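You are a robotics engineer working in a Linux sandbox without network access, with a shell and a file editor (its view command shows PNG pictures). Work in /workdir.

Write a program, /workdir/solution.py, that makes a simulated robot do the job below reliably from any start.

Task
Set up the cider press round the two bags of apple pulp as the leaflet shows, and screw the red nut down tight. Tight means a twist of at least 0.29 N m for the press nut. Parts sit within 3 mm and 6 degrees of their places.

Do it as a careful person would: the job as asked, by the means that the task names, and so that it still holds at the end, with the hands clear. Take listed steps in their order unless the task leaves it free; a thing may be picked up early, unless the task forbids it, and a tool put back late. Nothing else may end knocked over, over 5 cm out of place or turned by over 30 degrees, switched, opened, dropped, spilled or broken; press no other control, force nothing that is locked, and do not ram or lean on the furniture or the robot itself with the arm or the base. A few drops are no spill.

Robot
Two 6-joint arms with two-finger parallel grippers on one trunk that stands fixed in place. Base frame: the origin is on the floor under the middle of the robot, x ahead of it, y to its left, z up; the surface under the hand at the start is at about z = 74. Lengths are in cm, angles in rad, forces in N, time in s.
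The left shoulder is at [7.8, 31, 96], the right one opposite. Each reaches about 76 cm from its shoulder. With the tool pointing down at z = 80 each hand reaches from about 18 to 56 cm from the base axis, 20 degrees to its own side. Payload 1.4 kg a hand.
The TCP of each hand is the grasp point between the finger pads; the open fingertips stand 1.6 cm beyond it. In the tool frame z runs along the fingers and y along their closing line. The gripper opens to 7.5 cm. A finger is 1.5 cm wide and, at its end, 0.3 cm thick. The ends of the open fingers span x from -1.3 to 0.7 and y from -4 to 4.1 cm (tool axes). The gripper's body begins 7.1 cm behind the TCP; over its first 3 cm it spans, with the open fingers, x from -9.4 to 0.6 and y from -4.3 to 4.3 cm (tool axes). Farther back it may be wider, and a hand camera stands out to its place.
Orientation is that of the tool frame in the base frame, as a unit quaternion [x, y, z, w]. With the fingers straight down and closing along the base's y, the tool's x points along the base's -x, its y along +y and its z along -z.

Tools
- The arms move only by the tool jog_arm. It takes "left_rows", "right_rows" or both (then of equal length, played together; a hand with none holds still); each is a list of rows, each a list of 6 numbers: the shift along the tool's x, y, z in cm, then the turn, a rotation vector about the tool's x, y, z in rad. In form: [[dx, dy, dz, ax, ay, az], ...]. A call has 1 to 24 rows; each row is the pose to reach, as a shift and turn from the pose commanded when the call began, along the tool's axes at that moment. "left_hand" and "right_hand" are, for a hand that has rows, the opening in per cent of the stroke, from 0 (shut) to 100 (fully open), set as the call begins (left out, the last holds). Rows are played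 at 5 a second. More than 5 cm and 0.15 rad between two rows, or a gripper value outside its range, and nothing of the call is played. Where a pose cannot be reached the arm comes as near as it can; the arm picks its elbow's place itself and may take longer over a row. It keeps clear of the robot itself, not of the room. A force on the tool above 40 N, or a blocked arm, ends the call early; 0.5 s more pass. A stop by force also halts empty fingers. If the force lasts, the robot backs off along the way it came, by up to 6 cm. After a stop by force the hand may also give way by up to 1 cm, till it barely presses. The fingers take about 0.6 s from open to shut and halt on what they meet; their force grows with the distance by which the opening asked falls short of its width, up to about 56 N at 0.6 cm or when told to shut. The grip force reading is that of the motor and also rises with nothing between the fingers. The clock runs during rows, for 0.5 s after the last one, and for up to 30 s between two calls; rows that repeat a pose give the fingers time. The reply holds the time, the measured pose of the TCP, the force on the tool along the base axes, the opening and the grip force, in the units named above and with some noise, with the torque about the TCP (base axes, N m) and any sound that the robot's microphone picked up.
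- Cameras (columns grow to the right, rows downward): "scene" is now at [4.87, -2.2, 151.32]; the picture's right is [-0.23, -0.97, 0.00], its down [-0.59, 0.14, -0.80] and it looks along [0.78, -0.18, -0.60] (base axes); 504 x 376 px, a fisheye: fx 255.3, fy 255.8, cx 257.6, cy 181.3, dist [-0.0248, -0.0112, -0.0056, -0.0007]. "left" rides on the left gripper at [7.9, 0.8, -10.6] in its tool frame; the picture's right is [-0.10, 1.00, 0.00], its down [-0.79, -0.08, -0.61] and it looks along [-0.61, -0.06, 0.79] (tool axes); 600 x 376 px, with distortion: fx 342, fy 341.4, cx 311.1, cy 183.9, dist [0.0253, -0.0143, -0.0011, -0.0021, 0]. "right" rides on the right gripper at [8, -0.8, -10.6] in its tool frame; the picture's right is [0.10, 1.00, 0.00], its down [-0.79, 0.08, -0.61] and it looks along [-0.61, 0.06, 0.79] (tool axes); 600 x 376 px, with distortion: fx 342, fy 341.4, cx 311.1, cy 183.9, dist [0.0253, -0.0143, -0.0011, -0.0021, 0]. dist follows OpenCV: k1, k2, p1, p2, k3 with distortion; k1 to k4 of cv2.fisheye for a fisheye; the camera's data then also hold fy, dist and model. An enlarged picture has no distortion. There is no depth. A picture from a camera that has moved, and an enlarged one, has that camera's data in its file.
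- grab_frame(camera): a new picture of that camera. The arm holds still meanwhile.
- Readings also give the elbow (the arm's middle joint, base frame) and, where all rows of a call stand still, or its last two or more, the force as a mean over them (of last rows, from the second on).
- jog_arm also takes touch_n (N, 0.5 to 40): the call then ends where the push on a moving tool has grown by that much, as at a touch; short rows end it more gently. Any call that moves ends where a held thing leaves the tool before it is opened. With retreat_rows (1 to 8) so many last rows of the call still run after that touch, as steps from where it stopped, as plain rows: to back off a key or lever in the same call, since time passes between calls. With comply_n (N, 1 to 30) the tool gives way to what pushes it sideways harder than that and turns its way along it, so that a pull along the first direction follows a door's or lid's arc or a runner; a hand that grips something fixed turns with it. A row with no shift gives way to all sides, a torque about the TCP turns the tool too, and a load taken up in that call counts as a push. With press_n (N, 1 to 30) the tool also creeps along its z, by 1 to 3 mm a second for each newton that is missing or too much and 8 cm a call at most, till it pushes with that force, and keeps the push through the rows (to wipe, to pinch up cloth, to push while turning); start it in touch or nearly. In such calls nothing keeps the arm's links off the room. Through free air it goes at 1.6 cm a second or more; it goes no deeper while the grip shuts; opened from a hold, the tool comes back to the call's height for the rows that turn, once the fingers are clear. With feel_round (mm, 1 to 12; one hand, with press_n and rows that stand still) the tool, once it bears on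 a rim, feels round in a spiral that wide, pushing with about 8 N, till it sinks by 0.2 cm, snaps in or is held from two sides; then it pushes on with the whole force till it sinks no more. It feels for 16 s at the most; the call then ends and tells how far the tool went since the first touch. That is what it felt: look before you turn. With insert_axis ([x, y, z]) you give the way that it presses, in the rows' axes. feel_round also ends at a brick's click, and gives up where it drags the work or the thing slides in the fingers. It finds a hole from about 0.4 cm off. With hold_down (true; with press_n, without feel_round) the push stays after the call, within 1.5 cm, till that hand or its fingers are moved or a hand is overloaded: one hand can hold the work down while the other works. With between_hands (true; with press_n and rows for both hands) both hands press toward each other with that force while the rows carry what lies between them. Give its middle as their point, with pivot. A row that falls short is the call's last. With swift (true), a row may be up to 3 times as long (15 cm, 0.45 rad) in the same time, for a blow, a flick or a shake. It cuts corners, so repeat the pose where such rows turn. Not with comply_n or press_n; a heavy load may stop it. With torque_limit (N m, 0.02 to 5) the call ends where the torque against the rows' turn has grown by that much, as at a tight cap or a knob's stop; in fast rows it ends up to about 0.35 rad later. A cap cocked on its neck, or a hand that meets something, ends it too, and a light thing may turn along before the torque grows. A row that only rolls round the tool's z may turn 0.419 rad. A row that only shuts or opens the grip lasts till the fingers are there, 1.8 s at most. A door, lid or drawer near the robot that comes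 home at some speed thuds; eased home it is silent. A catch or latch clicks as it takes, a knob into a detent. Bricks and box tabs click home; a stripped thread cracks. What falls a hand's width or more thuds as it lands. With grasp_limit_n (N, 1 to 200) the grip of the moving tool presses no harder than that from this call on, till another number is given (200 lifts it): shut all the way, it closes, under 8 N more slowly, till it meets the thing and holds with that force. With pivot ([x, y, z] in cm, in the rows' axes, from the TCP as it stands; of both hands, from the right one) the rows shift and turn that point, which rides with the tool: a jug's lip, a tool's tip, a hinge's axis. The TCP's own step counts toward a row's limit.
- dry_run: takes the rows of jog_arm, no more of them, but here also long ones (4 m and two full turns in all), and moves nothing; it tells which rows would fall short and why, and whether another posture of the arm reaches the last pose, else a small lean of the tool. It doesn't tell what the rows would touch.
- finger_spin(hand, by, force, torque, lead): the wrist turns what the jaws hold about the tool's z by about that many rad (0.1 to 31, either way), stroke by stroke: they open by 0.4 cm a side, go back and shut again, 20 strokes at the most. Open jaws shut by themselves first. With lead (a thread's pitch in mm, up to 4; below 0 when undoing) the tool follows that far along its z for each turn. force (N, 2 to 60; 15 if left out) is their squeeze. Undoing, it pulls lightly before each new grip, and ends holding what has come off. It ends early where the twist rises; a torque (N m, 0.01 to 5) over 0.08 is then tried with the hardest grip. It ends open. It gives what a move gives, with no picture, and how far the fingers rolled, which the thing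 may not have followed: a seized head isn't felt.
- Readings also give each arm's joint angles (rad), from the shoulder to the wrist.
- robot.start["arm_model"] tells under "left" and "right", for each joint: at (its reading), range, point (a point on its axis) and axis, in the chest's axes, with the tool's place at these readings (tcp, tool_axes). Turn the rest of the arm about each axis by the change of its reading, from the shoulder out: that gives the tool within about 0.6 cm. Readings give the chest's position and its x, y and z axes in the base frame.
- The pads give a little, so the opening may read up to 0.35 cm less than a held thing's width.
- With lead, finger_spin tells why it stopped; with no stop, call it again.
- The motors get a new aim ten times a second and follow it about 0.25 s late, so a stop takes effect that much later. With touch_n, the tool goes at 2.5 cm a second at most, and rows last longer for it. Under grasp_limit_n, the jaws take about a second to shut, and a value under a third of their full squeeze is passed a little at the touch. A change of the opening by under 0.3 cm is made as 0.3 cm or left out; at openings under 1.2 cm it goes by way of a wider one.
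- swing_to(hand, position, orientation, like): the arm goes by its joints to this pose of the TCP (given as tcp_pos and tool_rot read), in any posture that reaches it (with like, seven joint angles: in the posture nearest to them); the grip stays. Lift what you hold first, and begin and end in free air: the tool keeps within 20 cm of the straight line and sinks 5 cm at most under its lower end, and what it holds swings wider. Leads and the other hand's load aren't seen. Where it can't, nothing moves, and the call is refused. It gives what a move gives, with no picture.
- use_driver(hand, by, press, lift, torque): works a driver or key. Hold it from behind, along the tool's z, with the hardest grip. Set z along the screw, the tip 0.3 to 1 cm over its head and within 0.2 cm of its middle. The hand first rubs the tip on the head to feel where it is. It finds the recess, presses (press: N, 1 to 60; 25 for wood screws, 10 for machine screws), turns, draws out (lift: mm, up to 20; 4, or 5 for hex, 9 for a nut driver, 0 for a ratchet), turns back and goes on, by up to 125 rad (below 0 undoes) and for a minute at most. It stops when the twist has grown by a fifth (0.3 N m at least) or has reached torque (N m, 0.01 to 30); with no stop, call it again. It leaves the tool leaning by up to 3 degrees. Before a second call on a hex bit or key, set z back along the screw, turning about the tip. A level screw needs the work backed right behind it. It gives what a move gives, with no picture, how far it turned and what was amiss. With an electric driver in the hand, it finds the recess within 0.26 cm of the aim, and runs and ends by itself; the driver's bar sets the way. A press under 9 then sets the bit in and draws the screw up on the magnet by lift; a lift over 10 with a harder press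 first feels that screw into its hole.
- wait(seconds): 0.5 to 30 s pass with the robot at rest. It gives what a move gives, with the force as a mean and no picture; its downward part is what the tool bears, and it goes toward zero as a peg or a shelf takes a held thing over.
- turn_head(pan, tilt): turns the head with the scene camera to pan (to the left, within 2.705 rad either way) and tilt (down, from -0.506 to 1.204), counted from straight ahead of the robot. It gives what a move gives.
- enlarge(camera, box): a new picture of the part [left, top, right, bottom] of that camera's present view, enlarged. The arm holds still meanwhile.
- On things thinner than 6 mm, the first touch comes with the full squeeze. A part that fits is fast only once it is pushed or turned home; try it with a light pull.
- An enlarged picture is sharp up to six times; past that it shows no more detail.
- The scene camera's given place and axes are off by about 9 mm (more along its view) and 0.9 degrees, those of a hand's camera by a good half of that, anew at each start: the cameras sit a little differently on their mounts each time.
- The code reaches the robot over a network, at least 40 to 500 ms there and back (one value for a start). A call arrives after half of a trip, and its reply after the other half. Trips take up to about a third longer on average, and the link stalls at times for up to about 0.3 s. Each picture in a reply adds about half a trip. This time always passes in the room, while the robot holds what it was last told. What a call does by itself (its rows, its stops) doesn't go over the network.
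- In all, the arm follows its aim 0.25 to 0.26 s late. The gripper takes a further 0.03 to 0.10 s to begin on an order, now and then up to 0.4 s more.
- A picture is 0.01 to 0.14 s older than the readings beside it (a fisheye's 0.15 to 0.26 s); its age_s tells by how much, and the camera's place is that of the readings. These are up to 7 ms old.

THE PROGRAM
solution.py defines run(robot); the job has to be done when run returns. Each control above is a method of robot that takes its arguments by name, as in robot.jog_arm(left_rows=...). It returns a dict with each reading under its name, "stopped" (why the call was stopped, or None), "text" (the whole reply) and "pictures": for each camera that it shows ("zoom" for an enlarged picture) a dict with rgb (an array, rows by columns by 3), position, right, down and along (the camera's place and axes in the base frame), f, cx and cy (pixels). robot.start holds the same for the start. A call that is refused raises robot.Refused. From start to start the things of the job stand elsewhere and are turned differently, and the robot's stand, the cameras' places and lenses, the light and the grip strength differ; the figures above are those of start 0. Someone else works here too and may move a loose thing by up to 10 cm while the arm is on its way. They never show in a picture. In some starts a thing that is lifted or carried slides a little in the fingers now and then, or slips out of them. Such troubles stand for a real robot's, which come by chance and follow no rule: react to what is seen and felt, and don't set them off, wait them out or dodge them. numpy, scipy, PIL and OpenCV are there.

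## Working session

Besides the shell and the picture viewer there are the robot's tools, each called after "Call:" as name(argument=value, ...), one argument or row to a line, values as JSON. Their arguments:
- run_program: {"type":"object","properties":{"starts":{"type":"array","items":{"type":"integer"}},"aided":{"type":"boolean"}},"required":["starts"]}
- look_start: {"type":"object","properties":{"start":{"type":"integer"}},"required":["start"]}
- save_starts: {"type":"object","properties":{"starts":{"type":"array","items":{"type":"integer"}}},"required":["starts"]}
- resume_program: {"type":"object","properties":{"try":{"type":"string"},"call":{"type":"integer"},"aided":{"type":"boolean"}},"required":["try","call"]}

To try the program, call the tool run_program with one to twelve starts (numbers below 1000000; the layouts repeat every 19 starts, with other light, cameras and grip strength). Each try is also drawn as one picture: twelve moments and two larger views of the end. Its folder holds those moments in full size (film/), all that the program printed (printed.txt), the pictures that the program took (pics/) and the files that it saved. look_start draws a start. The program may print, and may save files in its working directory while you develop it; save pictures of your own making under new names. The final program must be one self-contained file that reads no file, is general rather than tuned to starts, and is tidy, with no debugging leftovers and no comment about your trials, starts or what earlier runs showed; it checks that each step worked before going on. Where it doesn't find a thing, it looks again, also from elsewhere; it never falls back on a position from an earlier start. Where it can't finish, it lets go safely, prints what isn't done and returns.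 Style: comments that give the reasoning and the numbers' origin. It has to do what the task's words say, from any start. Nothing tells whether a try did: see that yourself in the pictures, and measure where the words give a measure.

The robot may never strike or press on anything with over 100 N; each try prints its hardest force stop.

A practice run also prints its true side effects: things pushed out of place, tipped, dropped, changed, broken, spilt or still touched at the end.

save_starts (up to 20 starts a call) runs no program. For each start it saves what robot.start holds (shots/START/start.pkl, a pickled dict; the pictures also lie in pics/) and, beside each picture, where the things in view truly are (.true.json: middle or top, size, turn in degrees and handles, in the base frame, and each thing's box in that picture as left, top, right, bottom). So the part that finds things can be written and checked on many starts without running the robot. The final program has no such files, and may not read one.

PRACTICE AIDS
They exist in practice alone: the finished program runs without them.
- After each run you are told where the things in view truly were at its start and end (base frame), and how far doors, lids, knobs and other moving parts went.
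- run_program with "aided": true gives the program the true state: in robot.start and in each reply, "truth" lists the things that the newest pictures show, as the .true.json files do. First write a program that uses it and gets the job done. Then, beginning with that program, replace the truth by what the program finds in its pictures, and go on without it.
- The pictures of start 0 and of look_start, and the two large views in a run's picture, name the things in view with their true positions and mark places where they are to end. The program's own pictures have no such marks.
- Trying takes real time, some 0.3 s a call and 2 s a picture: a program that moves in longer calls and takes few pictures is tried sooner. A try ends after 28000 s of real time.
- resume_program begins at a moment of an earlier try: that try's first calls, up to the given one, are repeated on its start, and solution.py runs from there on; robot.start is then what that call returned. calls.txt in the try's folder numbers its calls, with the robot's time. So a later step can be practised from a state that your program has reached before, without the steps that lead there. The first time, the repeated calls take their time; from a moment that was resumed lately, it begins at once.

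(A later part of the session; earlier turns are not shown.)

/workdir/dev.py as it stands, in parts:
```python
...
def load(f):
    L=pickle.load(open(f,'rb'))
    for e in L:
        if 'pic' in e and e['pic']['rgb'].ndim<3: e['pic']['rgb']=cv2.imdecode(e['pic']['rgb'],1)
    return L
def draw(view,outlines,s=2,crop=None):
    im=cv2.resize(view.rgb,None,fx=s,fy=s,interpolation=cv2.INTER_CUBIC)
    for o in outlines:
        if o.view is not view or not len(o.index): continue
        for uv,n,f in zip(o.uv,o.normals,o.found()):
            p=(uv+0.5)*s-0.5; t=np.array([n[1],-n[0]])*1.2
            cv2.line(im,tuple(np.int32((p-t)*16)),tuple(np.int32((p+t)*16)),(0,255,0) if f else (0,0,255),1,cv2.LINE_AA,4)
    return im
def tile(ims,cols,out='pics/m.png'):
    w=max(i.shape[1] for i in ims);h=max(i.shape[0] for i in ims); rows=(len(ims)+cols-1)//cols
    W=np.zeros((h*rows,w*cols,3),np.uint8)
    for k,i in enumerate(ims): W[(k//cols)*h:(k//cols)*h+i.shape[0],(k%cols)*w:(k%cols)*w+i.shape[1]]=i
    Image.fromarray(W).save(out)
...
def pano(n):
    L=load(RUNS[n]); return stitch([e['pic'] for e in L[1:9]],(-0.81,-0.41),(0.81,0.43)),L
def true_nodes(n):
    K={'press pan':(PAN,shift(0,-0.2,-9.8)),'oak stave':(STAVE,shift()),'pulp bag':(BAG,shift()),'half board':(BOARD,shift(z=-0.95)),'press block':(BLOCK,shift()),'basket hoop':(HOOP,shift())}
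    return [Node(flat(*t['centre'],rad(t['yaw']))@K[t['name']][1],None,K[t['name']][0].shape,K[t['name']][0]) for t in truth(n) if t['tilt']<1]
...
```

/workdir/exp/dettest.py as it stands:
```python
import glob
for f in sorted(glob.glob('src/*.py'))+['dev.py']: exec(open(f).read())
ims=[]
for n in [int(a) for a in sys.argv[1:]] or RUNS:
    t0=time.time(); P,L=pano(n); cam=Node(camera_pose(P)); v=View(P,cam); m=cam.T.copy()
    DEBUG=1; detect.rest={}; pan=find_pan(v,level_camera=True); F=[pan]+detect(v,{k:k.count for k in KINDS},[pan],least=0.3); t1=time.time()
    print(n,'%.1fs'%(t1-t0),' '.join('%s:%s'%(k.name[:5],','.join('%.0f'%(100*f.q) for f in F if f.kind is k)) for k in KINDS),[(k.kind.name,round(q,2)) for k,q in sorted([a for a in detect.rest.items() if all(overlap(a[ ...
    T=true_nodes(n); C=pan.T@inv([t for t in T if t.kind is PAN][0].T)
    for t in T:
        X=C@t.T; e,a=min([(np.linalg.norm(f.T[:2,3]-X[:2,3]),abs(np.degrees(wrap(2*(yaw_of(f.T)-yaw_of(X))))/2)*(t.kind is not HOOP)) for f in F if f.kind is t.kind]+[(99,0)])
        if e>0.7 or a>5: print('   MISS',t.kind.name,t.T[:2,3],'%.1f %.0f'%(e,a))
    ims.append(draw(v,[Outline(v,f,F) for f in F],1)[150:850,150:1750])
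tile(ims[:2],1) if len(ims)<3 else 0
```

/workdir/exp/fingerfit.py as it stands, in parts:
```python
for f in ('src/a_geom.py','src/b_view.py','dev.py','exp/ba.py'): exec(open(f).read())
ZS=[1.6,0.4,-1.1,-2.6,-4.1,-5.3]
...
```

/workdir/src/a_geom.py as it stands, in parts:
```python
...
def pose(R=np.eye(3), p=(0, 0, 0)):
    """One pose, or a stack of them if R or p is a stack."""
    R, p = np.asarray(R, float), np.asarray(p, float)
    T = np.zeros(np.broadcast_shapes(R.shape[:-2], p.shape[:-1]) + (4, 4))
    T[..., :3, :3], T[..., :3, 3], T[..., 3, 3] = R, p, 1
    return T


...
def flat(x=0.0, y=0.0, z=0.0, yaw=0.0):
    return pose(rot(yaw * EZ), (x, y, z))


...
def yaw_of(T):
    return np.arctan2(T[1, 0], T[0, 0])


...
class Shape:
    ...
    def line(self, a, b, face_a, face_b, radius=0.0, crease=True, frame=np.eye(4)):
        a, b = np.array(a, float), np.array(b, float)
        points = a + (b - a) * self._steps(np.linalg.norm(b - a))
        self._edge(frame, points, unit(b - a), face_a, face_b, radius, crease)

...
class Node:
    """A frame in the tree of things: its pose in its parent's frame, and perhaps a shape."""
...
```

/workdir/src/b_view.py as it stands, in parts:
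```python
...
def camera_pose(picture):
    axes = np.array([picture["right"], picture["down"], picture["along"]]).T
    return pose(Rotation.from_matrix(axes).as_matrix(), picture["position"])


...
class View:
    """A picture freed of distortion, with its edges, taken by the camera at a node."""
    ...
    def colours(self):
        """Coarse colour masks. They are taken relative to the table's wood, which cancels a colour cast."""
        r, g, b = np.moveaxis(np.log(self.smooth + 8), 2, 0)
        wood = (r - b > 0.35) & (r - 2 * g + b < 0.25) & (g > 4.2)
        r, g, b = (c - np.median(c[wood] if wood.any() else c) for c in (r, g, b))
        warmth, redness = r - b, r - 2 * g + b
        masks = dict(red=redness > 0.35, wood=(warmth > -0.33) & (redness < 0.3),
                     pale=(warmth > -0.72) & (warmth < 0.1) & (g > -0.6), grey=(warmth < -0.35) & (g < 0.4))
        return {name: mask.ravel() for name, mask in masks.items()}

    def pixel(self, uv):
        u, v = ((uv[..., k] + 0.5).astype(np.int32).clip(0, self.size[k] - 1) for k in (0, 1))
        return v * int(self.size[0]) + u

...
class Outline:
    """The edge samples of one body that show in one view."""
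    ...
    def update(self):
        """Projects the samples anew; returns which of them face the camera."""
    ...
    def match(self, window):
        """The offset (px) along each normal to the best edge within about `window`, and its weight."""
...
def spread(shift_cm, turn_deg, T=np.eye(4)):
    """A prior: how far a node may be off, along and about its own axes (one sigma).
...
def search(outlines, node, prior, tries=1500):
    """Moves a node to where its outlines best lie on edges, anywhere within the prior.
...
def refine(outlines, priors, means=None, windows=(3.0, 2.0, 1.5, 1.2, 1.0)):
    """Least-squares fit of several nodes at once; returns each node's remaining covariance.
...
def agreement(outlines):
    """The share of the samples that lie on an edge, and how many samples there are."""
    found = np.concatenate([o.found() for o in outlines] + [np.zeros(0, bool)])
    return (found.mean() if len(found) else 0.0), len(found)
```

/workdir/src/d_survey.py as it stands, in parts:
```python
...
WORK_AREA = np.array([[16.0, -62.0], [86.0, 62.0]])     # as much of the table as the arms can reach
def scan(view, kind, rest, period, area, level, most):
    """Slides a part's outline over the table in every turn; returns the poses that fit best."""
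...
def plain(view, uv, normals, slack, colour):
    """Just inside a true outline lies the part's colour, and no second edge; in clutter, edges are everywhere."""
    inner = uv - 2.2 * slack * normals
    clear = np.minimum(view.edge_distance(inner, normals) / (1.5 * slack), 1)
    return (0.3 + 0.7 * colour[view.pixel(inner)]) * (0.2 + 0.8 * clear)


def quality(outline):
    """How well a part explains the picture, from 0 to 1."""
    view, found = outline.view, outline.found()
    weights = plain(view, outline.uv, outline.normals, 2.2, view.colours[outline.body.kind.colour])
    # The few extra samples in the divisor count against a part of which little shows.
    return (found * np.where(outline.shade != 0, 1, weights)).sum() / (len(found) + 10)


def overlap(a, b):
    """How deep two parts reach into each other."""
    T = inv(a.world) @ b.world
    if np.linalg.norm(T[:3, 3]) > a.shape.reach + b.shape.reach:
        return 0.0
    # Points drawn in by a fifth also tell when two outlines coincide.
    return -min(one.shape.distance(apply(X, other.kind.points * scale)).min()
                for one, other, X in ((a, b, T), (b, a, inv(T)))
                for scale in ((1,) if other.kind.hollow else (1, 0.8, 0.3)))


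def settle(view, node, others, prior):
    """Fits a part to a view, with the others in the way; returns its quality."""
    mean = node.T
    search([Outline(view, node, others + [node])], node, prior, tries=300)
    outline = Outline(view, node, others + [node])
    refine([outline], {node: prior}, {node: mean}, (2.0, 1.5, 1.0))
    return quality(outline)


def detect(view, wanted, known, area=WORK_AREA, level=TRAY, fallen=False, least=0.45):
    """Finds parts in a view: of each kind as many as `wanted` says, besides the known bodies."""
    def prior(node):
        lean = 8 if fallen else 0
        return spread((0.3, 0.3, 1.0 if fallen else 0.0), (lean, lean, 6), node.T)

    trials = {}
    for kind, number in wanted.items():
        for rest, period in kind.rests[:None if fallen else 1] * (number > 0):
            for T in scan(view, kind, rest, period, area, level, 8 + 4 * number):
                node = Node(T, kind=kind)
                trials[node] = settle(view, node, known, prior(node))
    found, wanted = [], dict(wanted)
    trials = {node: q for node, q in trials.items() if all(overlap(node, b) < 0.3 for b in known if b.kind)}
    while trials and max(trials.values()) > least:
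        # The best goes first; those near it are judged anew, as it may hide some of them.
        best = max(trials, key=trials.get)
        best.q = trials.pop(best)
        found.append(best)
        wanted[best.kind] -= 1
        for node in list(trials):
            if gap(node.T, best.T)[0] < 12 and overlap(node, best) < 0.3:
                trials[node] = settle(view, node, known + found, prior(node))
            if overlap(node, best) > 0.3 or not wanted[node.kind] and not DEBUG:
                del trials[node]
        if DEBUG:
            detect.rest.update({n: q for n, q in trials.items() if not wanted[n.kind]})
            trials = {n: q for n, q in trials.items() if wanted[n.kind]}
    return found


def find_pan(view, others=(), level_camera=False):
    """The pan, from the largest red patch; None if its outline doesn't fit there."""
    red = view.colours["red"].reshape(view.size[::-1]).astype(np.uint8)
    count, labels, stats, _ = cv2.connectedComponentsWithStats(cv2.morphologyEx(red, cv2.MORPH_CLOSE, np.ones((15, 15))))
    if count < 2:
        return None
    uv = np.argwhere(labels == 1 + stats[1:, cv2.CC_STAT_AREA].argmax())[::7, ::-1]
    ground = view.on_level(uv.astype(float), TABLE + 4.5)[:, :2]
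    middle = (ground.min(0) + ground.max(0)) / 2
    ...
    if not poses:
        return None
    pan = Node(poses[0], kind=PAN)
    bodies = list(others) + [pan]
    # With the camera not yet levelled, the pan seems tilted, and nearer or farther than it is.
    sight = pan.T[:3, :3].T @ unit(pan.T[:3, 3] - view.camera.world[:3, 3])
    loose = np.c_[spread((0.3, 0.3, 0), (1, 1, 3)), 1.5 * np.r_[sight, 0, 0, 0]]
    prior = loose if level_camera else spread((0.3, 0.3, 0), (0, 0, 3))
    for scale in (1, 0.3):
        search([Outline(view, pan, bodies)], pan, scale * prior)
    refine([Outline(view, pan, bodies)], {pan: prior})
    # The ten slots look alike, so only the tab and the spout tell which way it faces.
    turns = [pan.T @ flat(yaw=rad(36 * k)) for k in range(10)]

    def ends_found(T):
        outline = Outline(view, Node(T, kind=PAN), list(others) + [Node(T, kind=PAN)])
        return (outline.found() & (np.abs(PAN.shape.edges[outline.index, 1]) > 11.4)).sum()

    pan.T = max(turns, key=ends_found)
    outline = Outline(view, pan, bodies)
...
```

View /workdir/pics/m.png

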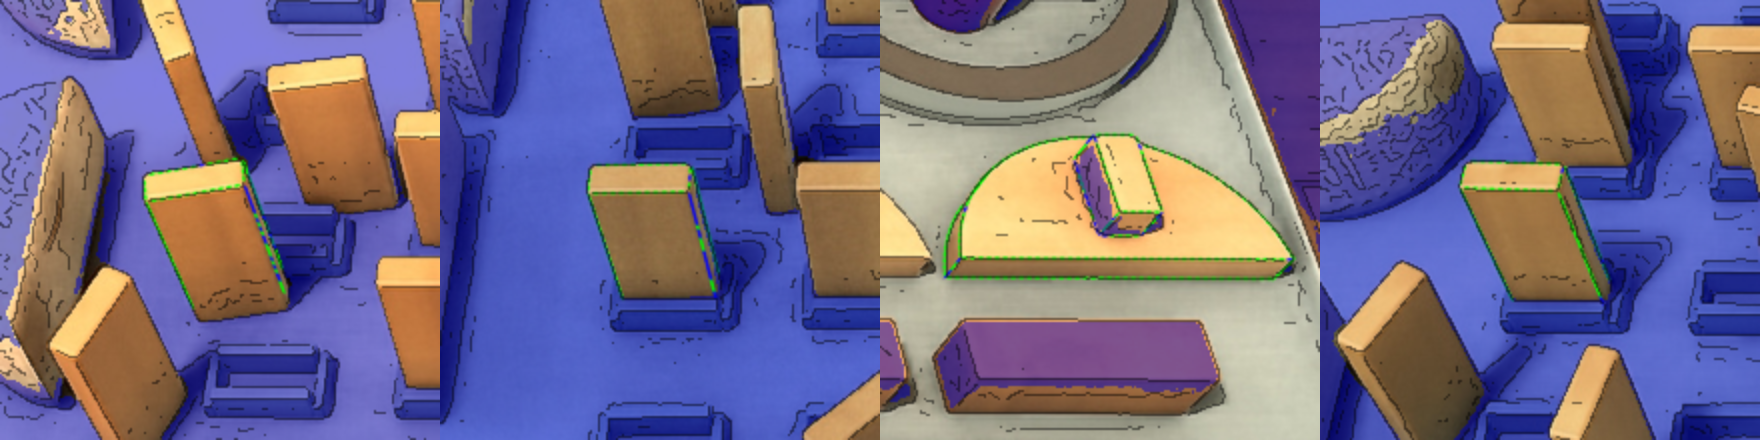

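```bash
cd /workdir; export OMP_NUM_THREADS=1 OPENBLAS_NUM_THREADS=1; python3 - <<'E'
s=open('src/d_survey.py').read()
a=s.index('def quality(outline):'); b=s.index('def overlap(a, b):')
s=s[:a]+'''def quality(outline, claimed=None):
    """How well a part explains the picture, from 0 to 1; edges claimed by other parts don't count."""
    view, found = outline.view, outline.found()
    weights = plain(view, outline.uv, outline.normals, 2.2, view.colours[outline.body.kind.colour])
    if claimed is not None:
        weights *= claimed.ravel()[view.pixel(outline.uv)] == 0
    # The few extra samples in the divisor count against a part of which little shows.
    return (found * weights).sum() / (len(found) + 10)


def claim(outline, claimed):
    for uv, normal in zip(*(a[outline.found()] for a in (outline.uv, outline.normals))):
        ends = np.rint(uv + np.outer([-2.5, 2.5], normal[::-1] * [1, -1])).astype(int)
        cv2.line(claimed, ends[0], ends[1], 1, 3)


'''+s[b:]
a=s.index('def settle(view'); b=s.index('def find_pan(')
s=s[:a]+'''def settle(view, node, others, prior):
    """Fits a part to a view, with the others in the way; returns its outline."""
    mean = node.T
    search([Outline(view, node, others + [node])], node, prior, tries=300)
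    outline = Outline(view, node, others + [node])
    refine([outline], {node: prior}, {node: mean}, (2.0, 1.5, 1.0))
    return outline


def best_turn(view, node, others, prior):
    """A narrow part looks much alike over a range of turns: tries several, and keeps the closest fit."""
    fits, start = [], node.T
    for turn in rad([0, -12, 12, -25, 25, -40, 40]):
        node.T = pose(rot(turn * EZ) @ start[:3, :3], start[:3, 3])
        outline = settle(view, node, others, prior)
        if len(outline.index):
            offset, weight = outline.match(1.0)
            fits.append((((weight > 0) / (1 + (offset / 0.7) ** 2) - 0.45).sum(), node.T))
    node.T = max(fits, key=lambda fit: fit[0])[1] if fits else start


def detect(view, wanted, known, area=WORK_AREA, level=TRAY, fallen=False, least=0.42):
    """Finds parts in a view: of each kind as many as `wanted` says, besides the known bodies."""
    def prior(node):
        lean = 8 if fallen else 0
        return spread((0.3, 0.3, 1.0 if fallen else 0.0), (lean, lean, 6), node.T)

    claimed = np.zeros(view.size[::-1], np.uint8)
    for body in known:
        if body.kind:
            claim(Outline(view, body, known), claimed)
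    trials = {}
    for kind, number in wanted.items():
        for rest, period in kind.rests[:None if fallen else 1] * (number > 0):
            for T in scan(view, kind, rest, period, area, level, 24 + 3 * number):
                node = Node(T, kind=kind)
                trials[node] = quality(settle(view, node, known, prior(node)), claimed)
    found, wanted = [], dict(wanted)
    trials = {node: q for node, q in trials.items()
              if q > least / 2 and all(overlap(node, body) < 0.3 for body in known if body.kind)}
    while trials and max(trials.values()) > least:
        # The best goes first; those near it are judged anew, as it may hide some of them.
        best = max(trials, key=trials.get)
        best.q = trials.pop(best)
        if best.kind is STAVE:
            best_turn(view, best, known + found, prior(best))
        found.append(best)
        wanted[best.kind] -= 1
        claim(Outline(view, best, known + found), claimed)
        for node in list(trials):
            if gap(node.T, best.T)[0] < 12 and overlap(node, best) < 0.3:
                trials[node] = quality(settle(view, node, known + found, prior(node)), claimed)
            if overlap(node, best) > 0.3 or not wanted[node.kind] and not DEBUG:
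                del trials[node]
        if DEBUG:
            detect.rest.update({n: q for n, q in trials.items() if not wanted[n.kind]})
            trials = {n: q for n, q in trials.items() if wanted[n.kind]}
    for node in found:
        if node.kind is STAVE:
            best_turn(view, node, known + [other for other in found if other is not node], prior(node))
    return found


'''+s[b:]
open('src/d_survey.py','w').write(s)
E
(python3 exp/dettest.py 19 22 23 26 27 28 29 > /tmp/a.txt &  python3 exp/dettest.py 31 32 33 34 35 36 37 > /tmp/b.txt; wait); cat /tmp/a.txt /tmp/b.txt | sed 's/np.float64//g' | head -70
```

```text
19 21.7s hoop:78 bag:84,68 half :82,77 drill:83 block:89,86 stave:89,87,85,78,81,76,76,69,65,63 nut:83 washe:85 [('stave', (0.59)), ('stave', (0.58))] pan 0.93
   MISS stave [44.1 19.5] 5.8 0
   MISS stave [40.5 11. ] 0.2 6
22 18.5s hoop:79 bag:79,74 half :80,80 drill:79 block:84,80 stave:87,87,84,82,79,75,74,74,72,61 nut:79 washe:81 [('block', (0.59)), ('drilled block', (0.56))] pan 0.89
   MISS stave [43.5 20.2] 0.3 5
23 19.8s hoop:83 bag:69,69 half :81,78 drill:80 block:88,85 stave:87,86,82,80,80,79,72,70,68,47 nut:82 washe:81 [('bag', (0.51)), ('half board', (0.5))] pan 0.92
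26 22.9s hoop:81 bag:82,80 half :86,80 drill:77 block:86,81 stave:87,84,84,84,83,82,76,74,56,61 nut:82 washe:82 [('block', (0.56)), ('block', (0.46))] pan 0.92
27 19.4s hoop:79 bag:78,51 half :78,74 drill:81 block:88,86 stave:89,85,84,81,80,79,77,77,75,65 nut:81 washe:79 [('bag', (0.49)), ('drilled block', (0.47))] pan 0.92
28 19.8s hoop:81 bag:83,81 half :83,81 drill:77 block:85,77 stave:89,84,86,82,74,75,73,77,73,73 nut:79 washe:83 [('bag', (0.5)), ('block', (0.5))] pan 0.88
29 18.7s hoop:82 bag:83,74 half :85,81 drill:89 block:84,72 stave:90,87,87,85,80,79,81,72,72,50 nut:81 washe:83 [('block', (0.56)), ('bag', (0.5))] pan 0.93
   MISS stave [53.5 16. ] 0.2 7
31 21.6s hoop:83 bag:84,81 half :83,81 drill:79 block:84,83 stave:88,86,85,84,80,77,77,74,75,70 nut:83 washe:76 [('bag', (0.48)), ('bag', (0.45))] pan 0.92
32 21.2s hoop:82 bag:84,78 half :83,80 drill:74 block:89,88 stave:86,79,77,74,72,82,64,67,73,64 nut:82 washe:83 [('block', (0.59)), ('block', (0.57))] pan 0.92
   MISS stave [76.8  1.7] 0.7 1
33 19.4s hoop:83 bag:58,49 half :78,78 drill:79 block:89,88 stave:88,84,83,83,81,79,77,71,71,70 nut:83 washe:81 [('block', (0.51)), ('block', (0.51))] pan 0.91
   MISS bag [29.9 39.6] 0.9 19
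34 21.3s hoop:83 bag:79,83 half :78,78 drill:79 block:85,84 stave:83,80,80,85,77,72,71,63,43,39 nut:78 washe:81 [('bag', (0.52)), ('bag', (0.46))] pan 0.92
35 18.3s hoop:85 bag:70,60 half :82,80 drill:75 block:86,85 stave:88,87,87,85,85,84,83,81,77,75 nut:83 washe:78 [('block', (0.52)), ('drilled block', (0.52))] pan 0.68
   MISS stave [23.2 35.6] 31.7 8
   MISS stave [29.  51.1] 48.2 40
   MISS stave [36.7 48.1] 48.1 28
   MISS stave [38.2 37.9] 40.0 35
   MISS stave [49.5 33. ] 43.9 61
   MISS stave [25.5 26. ] 23.3 61
   MISS stave [31.5 26. ] 26.4 61
   MISS stave [37.5 26. ] 30.3 61
   MISS stave [35.9 20.2] 25.3 59
   MISS stave [52.7 26.1] 40.6 0
   MISS hoop [ 44.6 -27.3] 55.6 0
   MISS bag [50.9 43.3] 69.0 60
   MISS half board [ 32.  -30.5] 49.6 61
   MISS block [ 24.3 -16.7] 46.3 61
   MISS bag [30. 43.] 55.9 24
36 18.2s hoop:80 bag:68,59 half :81,80 drill:80 block:86,85 stave:91,86,85,80,79,77,77,71,59,59 nut:82 washe:82 [('bag', (0.51)), ('block', (0.5))] pan 0.92
37 19.9s hoop:83 bag:85,76 half :73,71 drill:84 block:52,49 stave:89,86,84,79,78,77,71,67,65,64 nut:81 washe:76 [('bag', (0.48)), ('bag', (0.48))] pan 0.92
   MISS stave [20.4 22.3] 2.7 22
   MISS stave [26.5 18. ] 4.8 5
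   MISS stave [29.9 20. ] 6.1 28
   MISS stave [37.2 22.7] 3.6 78
   MISS stave [44.5 18. ] 2.7 54
   MISS stave [20.5 11. ] 5.9 5
   MISS stave [26.5 11. ] 7.4 5
   MISS stave [23.6 12.2] 4.9 13
   MISS stave [38.5 11. ] 6.3 8
   MISS stave [46.9 13.3] 5.5 6
   MISS hoop [ 39.3 -42.5] 12.5 0
   MISS bag [40. 28.] 4.6 8
   MISS half board [ 26.6 -45.2] 13.4 7
   MISS block [ 19.5 -31. ] 12.2 7
   MISS bag [25. 28.] 6.3 8
```

```bash
cd /workdir; python3 - <<'E'
import pickle,numpy as np
np.set_printoptions(precision=1,suppress=True,linewidth=170)
for n in (22,35):
    D=pickle.load(open(f'runs/014_start{n}/fric.pkl','rb'))
    print(n)
    for i,(tag,t,qc,qr,C,M,F) in enumerate(D[:62]):
        if tag!='w' and (tag!='fine' or i%2): print(tag.ljust(6),'cmd',(qc-D[0][2])*1000,'lag',(qc-qr)*1000,'mm',(M[:3,3]-C[:3,3])*10)
E
```

```text
22
go     cmd [0. 0. 0. 0. 0. 0.] lag [ -3.1  10.4 -14.1   5.3  -2.8  -9. ] mm [-2.1 -0.8  0.8]
step   cmd [  0.   -5.   87.1 -82.1   0.   -0. ] lag [-3.1  4.4 -0.  -2.8 -2.8 -9. ] mm [-0.7 -1.5  1.3]
step   cmd [ 0. -0.  0. -0.  0. -0.] lag [ -1.1   7.4 -12.1  11.3  -1.8  -5. ] mm [-0.1 -0.1 -0.2]
step   cmd [  0.   -5.   87.1 -82.1   0.   -0. ] lag [-3.1 -1.6  3.  -2.8 -2.8 -7. ] mm [-0.1 -1.1  0. ]
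step   cmd [ -45.1  -95.3  220.1 -123.6  -11.6  -43.6] lag [-4.2 -9.9  6.  -9.4 -6.4 -5.5] mm [-0.9 -1.  -1.9]
step   cmd [ 0. -0.  0. -0.  0. -0.] lag [ 0.9 12.4 -9.1  7.3  2.2  2. ] mm [ 0.  -0.1  2.5]
ramp   cmd [  0.   -5.   87.1 -82.1   0.   -0. ] lag [-1.1 -4.6 -0.  -4.8  2.2  0. ] mm [-1.1 -0.5 -1.6]
ramp   cmd [ 0. -0.  0. -0.  0. -0.] lag [ 0.9  5.4 -9.1  7.3  2.2  0. ] mm [ 0.  -0.2  0. ]
ramp   cmd [  0.   -5.   87.1 -82.1   0.   -0. ] lag [ 0.9 -2.6 -2.  -1.8  2.2  0. ] mm [-0.8 -0.2 -1.6]
ramp   cmd [ 0. -0.  0. -0.  0. -0.] lag [ 1.9  3.4 -7.1  5.3  4.2  2. ] mm [-0.1  0.7 -0.1]
fine   cmd [  0.   -1.3  13.9 -12.6   0.   -0. ] lag [ 0.9  2.2  3.8 -3.3  2.2  0. ] mm [-0.3 -0.4  2. ]
fine   cmd [  0.   -2.3  27.4 -25.1   0.   -0. ] lag [-1.1  1.1  1.3 -3.8  2.2  0. ] mm [-0.7 -0.5  0.6]
fine   cmd [  0.   -3.2  40.7 -37.5   0.   -0. ] lag [ 0.9  0.2  2.6 -4.2  2.2  0. ] mm [-0.6 -0.5  0.4]
fine   cmd [  0.   -3.9  53.7 -49.8   0.   -0. ] lag [-1.1 -0.5  1.6 -4.5  2.2  0. ] mm [-0.9 -0.7 -0.4]
fine   cmd [  0.   -4.5  66.4 -61.9   0.   -0. ] lag [ 1.9 -1.1  0.3 -3.7  4.2  0. ] mm [-1.   0.8 -0.4]
fine   cmd [  0.   -4.9  78.9 -74.    0.   -0. ] lag [ 0.9 -2.4  5.8 -7.8  2.2  0. ] mm [-0.3 -0.3  0.1]
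fine   cmd [  0.   -4.5  66.4 -61.9   0.   -0. ] lag [-1.1 -2.1 -4.7  3.3  2.2  0. ] mm [-0.5 -0.6 -2.6]
fine   cmd [  0.   -3.9  53.7 -49.8   0.   -0. ] lag [-1.1 -1.5 -5.4  4.5  2.2  0. ] mm [ 0.  -0.6 -2. ]
fine   cmd [  0.   -3.2  40.7 -37.5   0.   -0. ] lag [-1.1  0.2 -6.4  4.8  2.2  0. ] mm [ 0.  -0.6 -1.4]
fine   cmd [  0.   -2.3  27.4 -25.1   0.   -0. ] lag [ 1.9  3.1 -1.7  3.2  4.2  2. ] mm [0.4 0.5 0.4]
fine   cmd [  0.   -1.3  13.9 -12.6   0.   -0. ] lag [ 0.9  4.2 -5.2  5.7  2.2  0. ] mm [ 0.4 -0.5  0.3]
fine   cmd [ 0. -0.  0. -0.  0. -0.] lag [ 0.9  3.4 -5.1  5.3  2.2  0. ] mm [0.1 0.1 0.1]
finey  cmd [ 2.4  0.4 -0.6  0.2  0.6  2.3] lag [-0.8  3.8 -2.7  4.4  2.8  0.3] mm [ 0.3 -0.2  1.3]
finey  cmd [ 4.7  0.9 -1.3  0.4  1.2  4.6] lag [ 1.6  4.3 -1.4  2.6  3.4  2.6] mm [0.5 0.3 1.7]
finey  cmd [ 7.1  1.3 -2.   0.5  1.8  6.8] lag [ 0.9  4.7 -2.1  2.8  4.   1.9] mm [ 0.4 -0.2  1.5]
finey  cmd [ 9.4  1.8 -2.7  0.7  2.4  9.1] lag [ 3.3  5.2 -2.8  3.   4.6  4.1] mm [0.4 0.5 1.6]
finey  cmd [11.8  2.3 -3.4  0.9  3.  11.4] lag [ 0.7  5.7 -3.5  3.2  5.2  2.4] mm [ 0.1 -0.3  1.5]
finey  cmd [14.2  2.7 -4.2  1.2  3.7 13.7] lag [ 1.   6.2 -4.2  3.4  5.8  2.7] mm [ 0.  -0.2  1.6]
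finey  cmd [16.5  3.2 -4.9  1.4  4.3 16. ] lag [ 1.4  6.7 -3.   3.6  6.5  2. ] mm [-0.2 -0.2  1.5]
finey  cmd [18.9  3.7 -5.7  1.6  4.9 18.2] lag [ 1.7  7.2 -3.8  3.9  7.1  2.3] mm [-0.1 -0.1  1.7]
finey  cmd [16.5  3.2 -4.9  1.4  4.3 16. ] lag [-0.6  6.7 -3.   3.6  6.5 -0. ] mm [-0.1 -1.2  1.7]
finey  cmd [14.2  2.7 -4.2  1.2  3.7 13.7] lag [-1.   6.2 -2.2  3.4  5.8 -0.3] mm [ 0.1 -1.4  1.7]
finey  cmd [11.8  2.3 -3.4  0.9  3.  11.4] lag [-1.3  5.7 -1.5  3.2  5.2 -2.6] mm [ 0.2 -1.8  1.9]
finey  cmd [ 9.4  1.8 -2.7  0.7  2.4  9.1] lag [-1.7  5.2 -0.8  3.   4.6 -4.9] mm [ 0.  -2.   1.5]
finey  cmd [ 7.1  1.3 -2.   0.5  1.8  6.8] lag [-3.1  4.7 -0.1  2.8  4.  -5.1] mm [ 0.1 -2.1  1.8]
finey  cmd [ 4.7  0.9 -1.3  0.4  1.2  4.6] lag [-3.4  4.3 -1.4  2.6  3.4 -6.4] mm [-0.4 -2.5  1. ]
35
go     cmd [0. 0. 0. 0. 0. 0.] lag [  0.9  10.4 -10.1   0.3   0.2   0. ] mm [-2.4  0.8  1.4]
step   cmd [  0.   -5.   87.1 -82.1   0.   -0. ] lag [ 0.9  7.4 -7.   0.2 -1.8 -2. ] mm [-1.5  0.2  1.1]
step   cmd [ 0. -0.  0. -0.  0. -0.] lag [  1.9   9.4 -17.1  11.3   0.2   0. ] mm [-0.9  1.2 -1.1]
step   cmd [  0.   -5.   87.1 -82.1   0.   -0. ] lag [-1.1  7.4 -9.   5.2  0.2  0. ] mm [-1.  -0.3  0. ]
step   cmd [ -45.1  -95.3  220.1 -123.6  -11.6  -43.6] lag [ -6.2  -2.9 -12.    7.6  -7.4  -3.5] mm [-1.2 -1.3 -4.6]
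step   cmd [ 0. -0.  0. -0.  0. -0.] lag [  0.9   9.4 -16.1   9.3   0.2   3. ] mm [-1.2  0.4 -0.2]
ramp   cmd [  0.   -5.   87.1 -82.1   0.   -0. ] lag [-1.1  2.4  5.  -4.8  2.2  2. ] mm [-0.2 -0.6  2.1]
ramp   cmd [ 0. -0.  0. -0.  0. -0.] lag [-1.1  2.4 -2.1  4.3  2.2  2. ] mm [ 0.5 -0.6  0.6]
ramp   cmd [  0.   -5.   87.1 -82.1   0.   -0. ] lag [-1.1 -1.6 12.  -9.8  2.2  2. ] mm [ 0.4 -1.1  2.3]
ramp   cmd [ 0. -0.  0. -0.  0. -0.] lag [-1.1  0.4 -7.1  5.3  2.2  2. ] mm [ 0.1 -0.3 -1.5]
fine   cmd [  0.   -1.3  13.9 -12.6   0.   -0. ] lag [-3.1  1.2  1.8 -1.3  0.2  2. ] mm [-0.4 -1.2  0.6]
fine   cmd [  0.   -2.3  27.4 -25.1   0.   -0. ] lag [-3.1  1.1  1.3 -5.8  0.2  2. ] mm [-0.7 -1.1  0.8]
fine   cmd [  0.   -3.2  40.7 -37.5   0.   -0. ] lag [-1.1  0.2  0.6 -4.2  2.2  2. ] mm [-0.9 -0.3  0.2]
fine   cmd [  0.   -3.9  53.7 -49.8   0.   -0. ] lag [ 0.9 -0.5  1.6 -5.5  2.2  2. ] mm [-1.2  0.2 -0.2]
fine   cmd [  0.   -4.5  66.4 -61.9   0.   -0. ] lag [-1.1 -1.1  2.3 -7.7  2.2  2. ] mm [-1.1 -0.4  0.4]
fine   cmd [  0.   -4.9  78.9 -74.    0.   -0. ] lag [-3.1 -1.4  1.8 -5.8  0.2  2. ] mm [-1.  -1.1 -0.5]
fine   cmd [  0.   -4.5  66.4 -61.9   0.   -0. ] lag [-1.1 -1.1 -3.7  1.3  2.2  2. ] mm [-0.3 -0.4 -1.3]
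fine   cmd [  0.   -3.9  53.7 -49.8   0.   -0. ] lag [-1.1 -0.5 -7.4  6.5  2.2  2. ] mm [-0.3 -0.6 -2.3]
fine   cmd [  0.   -3.2  40.7 -37.5   0.   -0. ] lag [ 1.9  0.2 -6.4  2.8  2.2  2. ] mm [-0.5  0.7 -2. ]
fine   cmd [  0.   -2.3  27.4 -25.1   0.   -0. ] lag [-3.1  0.1 -7.7  5.2  0.2  2. ] mm [-0.4 -0.9 -1.9]
fine   cmd [  0.   -1.3  13.9 -12.6   0.   -0. ] lag [-1.1  1.2 -2.2  3.7  0.2  2. ] mm [ 0.6 -0.9 -0.4]
fine   cmd [ 0. -0.  0. -0.  0. -0.] lag [ 0.9  2.4 -3.1  4.3  2.2  2. ] mm [ 0.1 -0.1  0. ]
finey  cmd [ 2.4  0.4 -0.6  0.2  0.6  2.3] lag [-0.8  2.8 -3.7  4.4  0.8  4.3] mm [ 0.1 -0.5 -0.1]
finey  cmd [ 4.7  0.9 -1.3  0.4  1.2  4.6] lag [ 0.6  3.3 -4.4  4.6  1.4  4.6] mm [ 0.1  0.1 -0.1]
finey  cmd [ 7.1  1.3 -2.   0.5  1.8  6.8] lag [ 2.9  3.7 -5.1  4.8  2.   4.9] mm [ 0.2  1.  -0.3]
finey  cmd [ 9.4  1.8 -2.7  0.7  2.4  9.1] lag [ 1.3  4.2 -4.8  5.   2.6  5.1] mm [-0.1  0.3 -0.1]
finey  cmd [11.8  2.3 -3.4  0.9  3.  11.4] lag [ 1.7  4.7 -5.5  5.2  3.2  6.4] mm [0.1 0.4 0.2]
finey  cmd [14.2  2.7 -4.2  1.2  3.7 13.7] lag [ 3.   5.2 -6.2  5.4  3.8  6.7] mm [0.  0.9 0.1]
finey  cmd [16.5  3.2 -4.9  1.4  4.3 16. ] lag [1.4 1.7 2.  1.6 4.5 5. ] mm [1.1 0.  1. ]
finey  cmd [18.9  3.7 -5.7  1.6  4.9 18.2] lag [1.7 2.2 1.2 1.9 5.1 6.3] mm [0.8 0.4 1.1]
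finey  cmd [16.5  3.2 -4.9  1.4  4.3 16. ] lag [-0.6  1.7  2.   1.6  4.5  4. ] mm [ 0.8 -0.6  1.1]
finey  cmd [14.2  2.7 -4.2  1.2  3.7 13.7] lag [-1.   1.2  2.8  1.4  3.8  1.7] mm [ 0.8 -1.2  1.1]
finey  cmd [11.8  2.3 -3.4  0.9  3.  11.4] lag [-1.3  0.7  3.5  1.2  3.2 -0.6] mm [ 1.  -1.4  1.2]
finey  cmd [ 9.4  1.8 -2.7  0.7  2.4  9.1] lag [-3.7  0.2  4.2  1.   2.6 -2.9] mm [ 1.  -1.9  1.2]
finey  cmd [ 7.1  1.3 -2.   0.5  1.8  6.8] lag [-4.1 -0.3  4.9  0.8  2.  -5.1] mm [ 1.2 -2.5  0.9]
finey  cmd [ 4.7  0.9 -1.3  0.4  1.2  4.6] lag [-3.4 -0.7  5.6  0.6  1.4 -4.4] mm [ 1.4 -2.6  1. ]
```

```bash
cd /workdir; export OMP_NUM_THREADS=1 OPENBLAS_NUM_THREADS=1; sed -i 's/^tile(ims\[:2\],1) if len(ims)<3 else 0/tile([cv2.resize(i[:,100:1000],None,fx=0.9,fy=0.9) for i in ims],2) if len(ims)<5 else 0/' exp/dettest.py; python3 exp/dettest.py 19 33 35 34 | grep -v MISS | cut -c1-150
```

```text
19 17.7s hoop:78 bag:84,68 half :82,77 drill:83 block:89,86 stave:89,87,85,78,81,76,76,69,65,63 nut:83 washe:85 [('stave', np.float64(0.59)), ('stave'
33 16.3s hoop:83 bag:58,49 half :78,78 drill:79 block:89,88 stave:88,84,83,83,81,79,77,71,71,70 nut:83 washe:81 [('block', np.float64(0.51)), ('block'
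35 15.3s hoop:85 bag:70,60 half :82,80 drill:75 block:86,85 stave:88,87,87,85,85,84,83,81,77,75 nut:83 washe:78 [('block', np.float64(0.52)), ('drille
34 17.5s hoop:83 bag:79,83 half :78,78 drill:79 block:85,84 stave:83,80,80,85,77,72,71,63,43,39 nut:78 washe:81 [('bag', np.float64(0.52)), ('bag', np
```

View /workdir/pics/m.png

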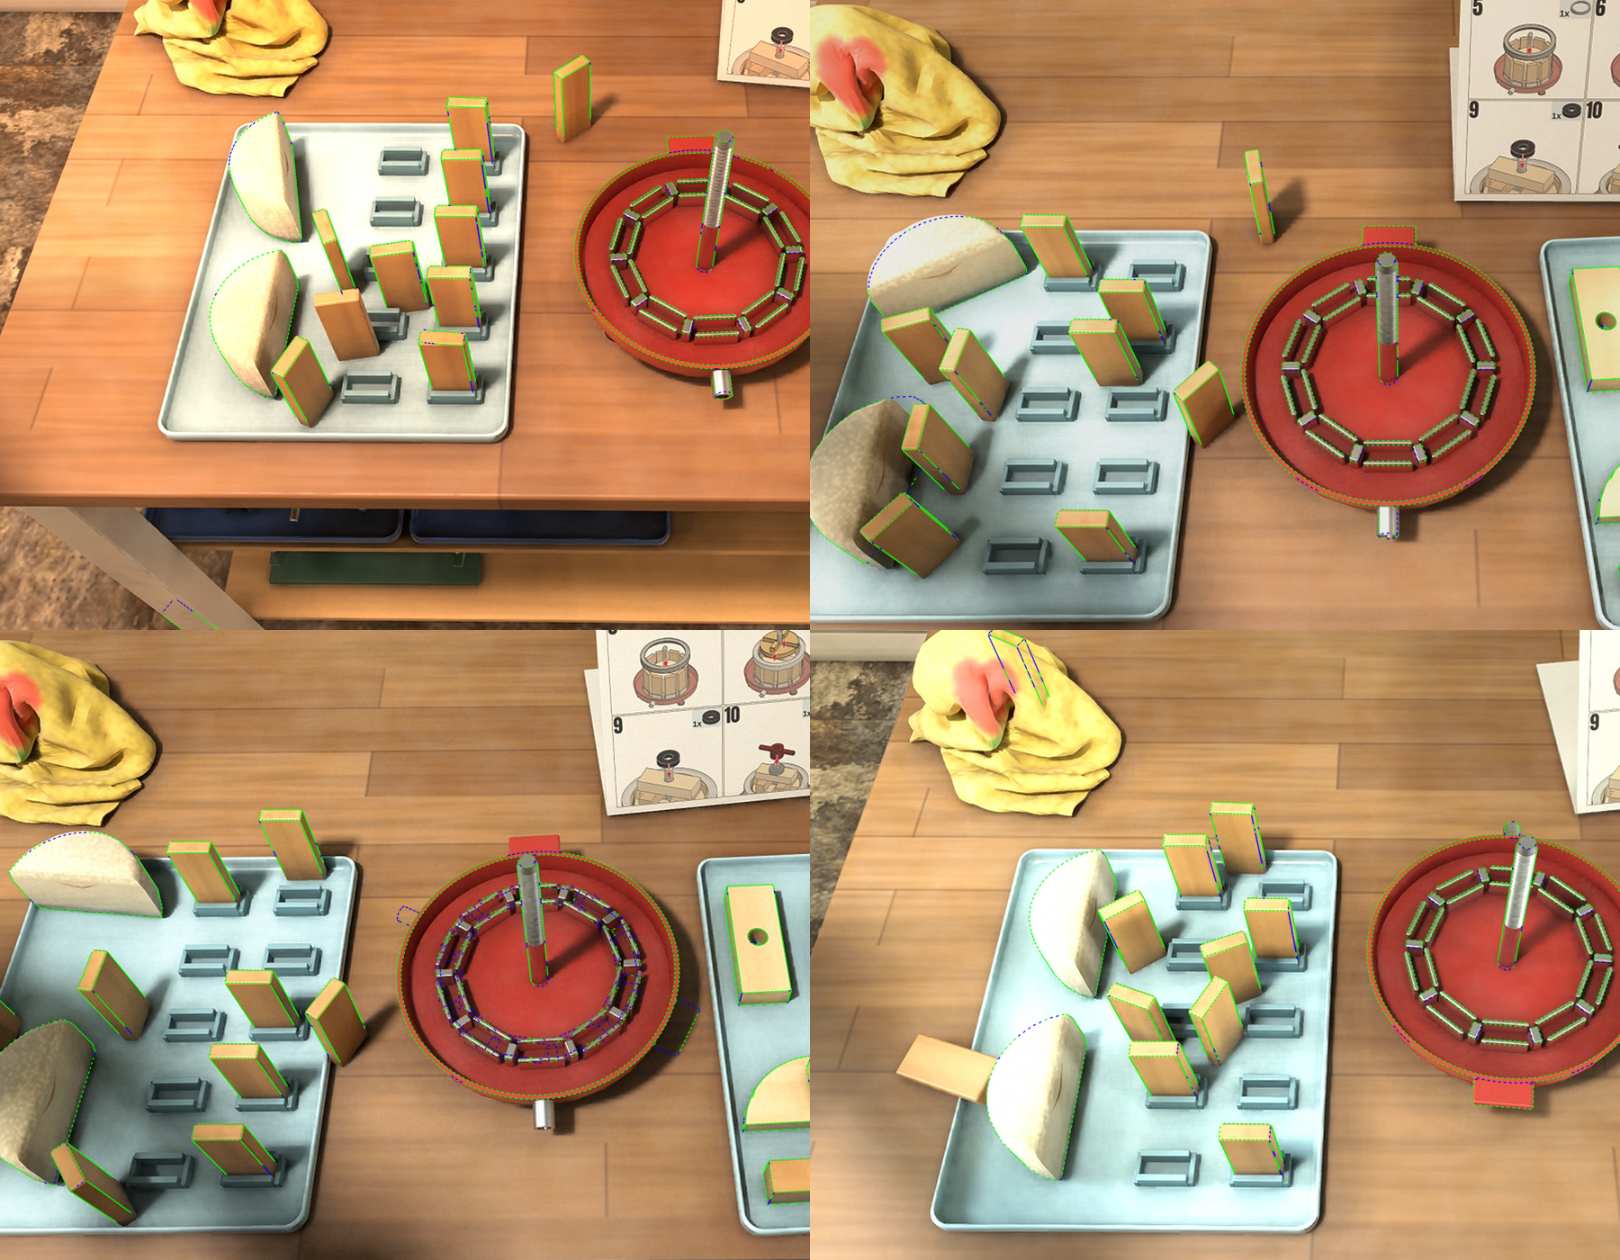

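```bash
cd /workdir; export OMP_NUM_THREADS=1 OPENBLAS_NUM_THREADS=1; python3 - <<'E'
s=open('src/d_survey.py').read()
a=s.index('def quality(outline, claimed'); b=s.index('def claim(')
s=s[:a]+'''def quality(outline, claimed=None):
    """How well a part explains the picture, from 0 to 1; edges claimed by other parts don't count."""
    view, normals = outline.view, outline.normals
    weights = outline.found() * plain(view, outline.uv, normals, 2.2, view.colours[outline.body.kind.colour])
    if claimed is not None:
        weights *= claimed.ravel()[view.pixel(outline.uv)] == 0
    # Shares are taken in the best and the worst direction, so that long parallel edges alone don't pass.
    # The few extra samples in the divisor count against a part of which little shows.
    worst, best = np.sort(np.linalg.eigvals(np.linalg.solve(
        normals.T @ normals + 3 * np.eye(2), normals.T @ (normals * weights[:, None]))).real)
    return 0.7 * worst + 0.3 * best


'''+s[b:]
s=s.replace('''    for scale in (1, 0.3):
        search([Outline(view, pan, bodies)], pan, scale * prior)
    refine([Outline(view, pan, bodies)], {pan: prior})
''','''    fits = []
    for turn in rad([0, -12, 12]):
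        pan.T = poses[0] @ flat(yaw=turn)
        for scale in (1, 0.3):
            search([Outline(view, pan, bodies)], pan, scale * prior)
        outline = Outline(view, pan, bodies)
        refine([outline], {pan: prior})
        fits.append((agreement([outline])[0], pan.T))
    pan.T = max(fits, key=lambda fit: fit[0])[1]
''')
s=s.replace("least=0.42","least=0.4")
open('src/d_survey.py','w').write(s)
s=open('src/b_view.py').read()
s=s.replace('''pale=(warmth > -0.72) & (warmth < 0.1) & (g > -0.6), grey''','''pale=(warmth < 0.15) & ((warmth > -0.72) | (g > 0.6)) & (g > -0.9), grey''')
open('src/b_view.py','w').write(s)
E
(python3 exp/dettest.py 19 22 23 26 27 28 29 > /tmp/a.txt &  python3 exp/dettest.py 31 32 33 34 35 36 > /tmp/b.txt; wait); cat /tmp/a.txt /tmp/b.txt | sed 's/np.float64//g' | head -40
```

```text
19 18.9s hoop:76 bag:86,60 half :82,74 drill:84 block:88,85 stave:87,85,81,81,74,74,67,72,68,51 nut:80 washe:87 [('block', (0.42)), ('bag', (0.41))] pan 0.93
   MISS stave [44.1 19.5] 5.8 0
   MISS stave [40.5 11. ] 0.2 6
   MISS stave [58.5 11. ] 0.1 8
22 15.8s hoop:80 bag:82,73 half :75,73 drill:80 block:82,76 stave:87,85,85,81,79,77,76,72,69,64 nut:75 washe:83 [('block', (0.51)), ('block', (0.51))] pan 0.89
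   MISS stave [43.5 20.2] 0.3 5
23 16.7s hoop:84 bag:70,61 half :80,75 drill:77 block:87,85 stave:85,84,82,77,75,73,70,62,51,45 nut:79 washe:82 [('bag', (0.54)), ('stave', (0.47))] pan 0.92
   MISS stave [46.7 22.7] 5.5 72
26 19.5s hoop:79 bag:81,77 half :83,73 drill:78 block:86,80 stave:89,88,87,85,84,80,77,77,60,45 nut:77 washe:81 [('block', (0.51)), ('block', (0.45))] pan 0.92
   MISS stave [41.5 13. ] 6.3 84
27 17.4s hoop:79 bag:80,46 half :75,70 drill:79 block:87,82 stave:84,84,82,76,76,75,72,64,57,43 nut:78 washe:80 [('bag', (0.41)), ('drilled block', (0.4))] pan 0.92
28 18.6s hoop:81 bag:83,81 half :79,75 drill:78 block:81,74 stave:86,86,83,81,76,79,74,71,69,61 nut:75 washe:83 [('bag', (0.43)), ('block', (0.42))] pan 0.88
   MISS stave [46.4 17.4] 0.1 5
29 17.3s hoop:82 bag:87,72 half :81,76 drill:89 block:86,70 stave:87,87,84,81,81,78,78,75,70,33 nut:78 washe:82 [('block', (0.42)), ('bag', (0.41))] pan 0.93
   MISS stave [47.5 23. ] 5.8 2
   MISS stave [53.5 16. ] 0.2 6
31 18.0s hoop:83 bag:85,79 half :80,78 drill:78 block:85,84 stave:86,86,82,79,80,79,78,75,79,72 nut:79 washe:74 [('block', (0.5)), ('block', (0.45))] pan 0.92
32 18.7s hoop:83 bag:83,79 half :83,74 drill:75 block:88,86 stave:80,78,73,72,86,68,70,73,65,61 nut:78 washe:82 [('block', (0.59)), ('block', (0.57))] pan 0.92
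   MISS stave [76.8  1.7] 0.7 1
33 16.6s hoop:82 bag:66,46 half :78,78 drill:77 block:89,86 stave:85,85,84,83,82,81,80,73,73,54 nut:79 washe:82 [('block', (0.46)), ('block', (0.43))] pan 0.91
   MISS bag [29.9 39.6] 0.7 9
34 18.0s hoop:85 bag:84,73 half :77,75 drill:80 block:83,81 stave:84,82,83,79,80,75,68,60,42,36 nut:79 washe:80 [('block', (0.46)), ('bag', (0.41))] pan 0.92
   MISS stave [43.5 11. ] 0.0 6
35 16.7s hoop:86 bag:69,58 half :80,77 drill:77 block:85,82 stave:86,85,84,84,82,82,79,78,77,64 nut:78 washe:80 [('drilled block', (0.57)), ('stave', (0.56))] pan 0.92
36 18.1s hoop:79 bag:63,61 half :75,75 drill:81 block:86,86 stave:90,85,81,80,78,78,77,69,63,41 nut:78 washe:81 [('bag', (0.42)), ('drilled block', (0.4))] pan 0.92
```

```bash
cd /workdir; export OMP_NUM_THREADS=1 OPENBLAS_NUM_THREADS=1; cat > /tmp/t.py <<'E'
import glob
for f in sorted(glob.glob('src/*.py'))+['dev.py']: exec(open(f).read())
ims=[]
for n,kind,xy in ((19,STAVE,(44.1,19.5)),(26,STAVE,(41.5,13)),(23,STAVE,(46.7,22.7)),(29,STAVE,(47.5,23))):
    P,L=pano(n); cam=Node(camera_pose(P)); v=View(P,cam)
    pan=find_pan(v,level_camera=True)
    T=true_nodes(n); C=pan.T@inv([t for t in T if t.kind is PAN][0].T)
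    t=min([t for t in T if t.kind is kind],key=lambda t:np.linalg.norm(t.T[:2,3]-xy)); t.T=C@t.T
    S=scan(v,kind,*kind.rests[0],WORK_AREA,TRAY,60); os=[]
    for i,s in enumerate(S):
        if gap(s,t.T)[0]<3:
            node=Node(s,kind=kind); o=settle(v,node,[pan],spread((0.3,0.3,0),(0,0,6),s)); print(i,(s[:3,3]-t.T[:3,3]).round(1),round(np.degrees(yaw_of(s)-yaw_of(t.T))),'->',(node.T[:3,3]-t.T[:3,3]).round(1),round(np.degrees(yaw_of(node.T)-yaw_of(t.T))),quality(o),[round(overlap(node,u),1) for u in T if u is not t and overlap(node,u)>-0.5 and overlap(node,u)!=0]); os.append(o)
    o=Outline(v,t,[t]); im=draw(v,os,3)
    c=o.uv.mean(0).astype(int)*3; ims.append(im[c[1]-220:c[1]+220,c[0]-220:c[0]+220])
tile(ims,4)
E
python3 /tmp/t.py
```

```text
5 [-0.1  0.1  0. ] -3 -> [-0.1  0.1  0. ] -2 0.7398924838894374 []
5 [-0.4 -0.   0. ] 187 -> [-0.4  0.   0. ] 192 0.3819961386991857 []
5 [-0.5 -0.1  0. ] 215 -> [-0.3 -0.   0. ] 217 0.33586153956610854 []
8 [-0.5 -0.  -0. ] 207 -> [-0.4 -0.  -0. ] 206 0.35590282097760595 []
```

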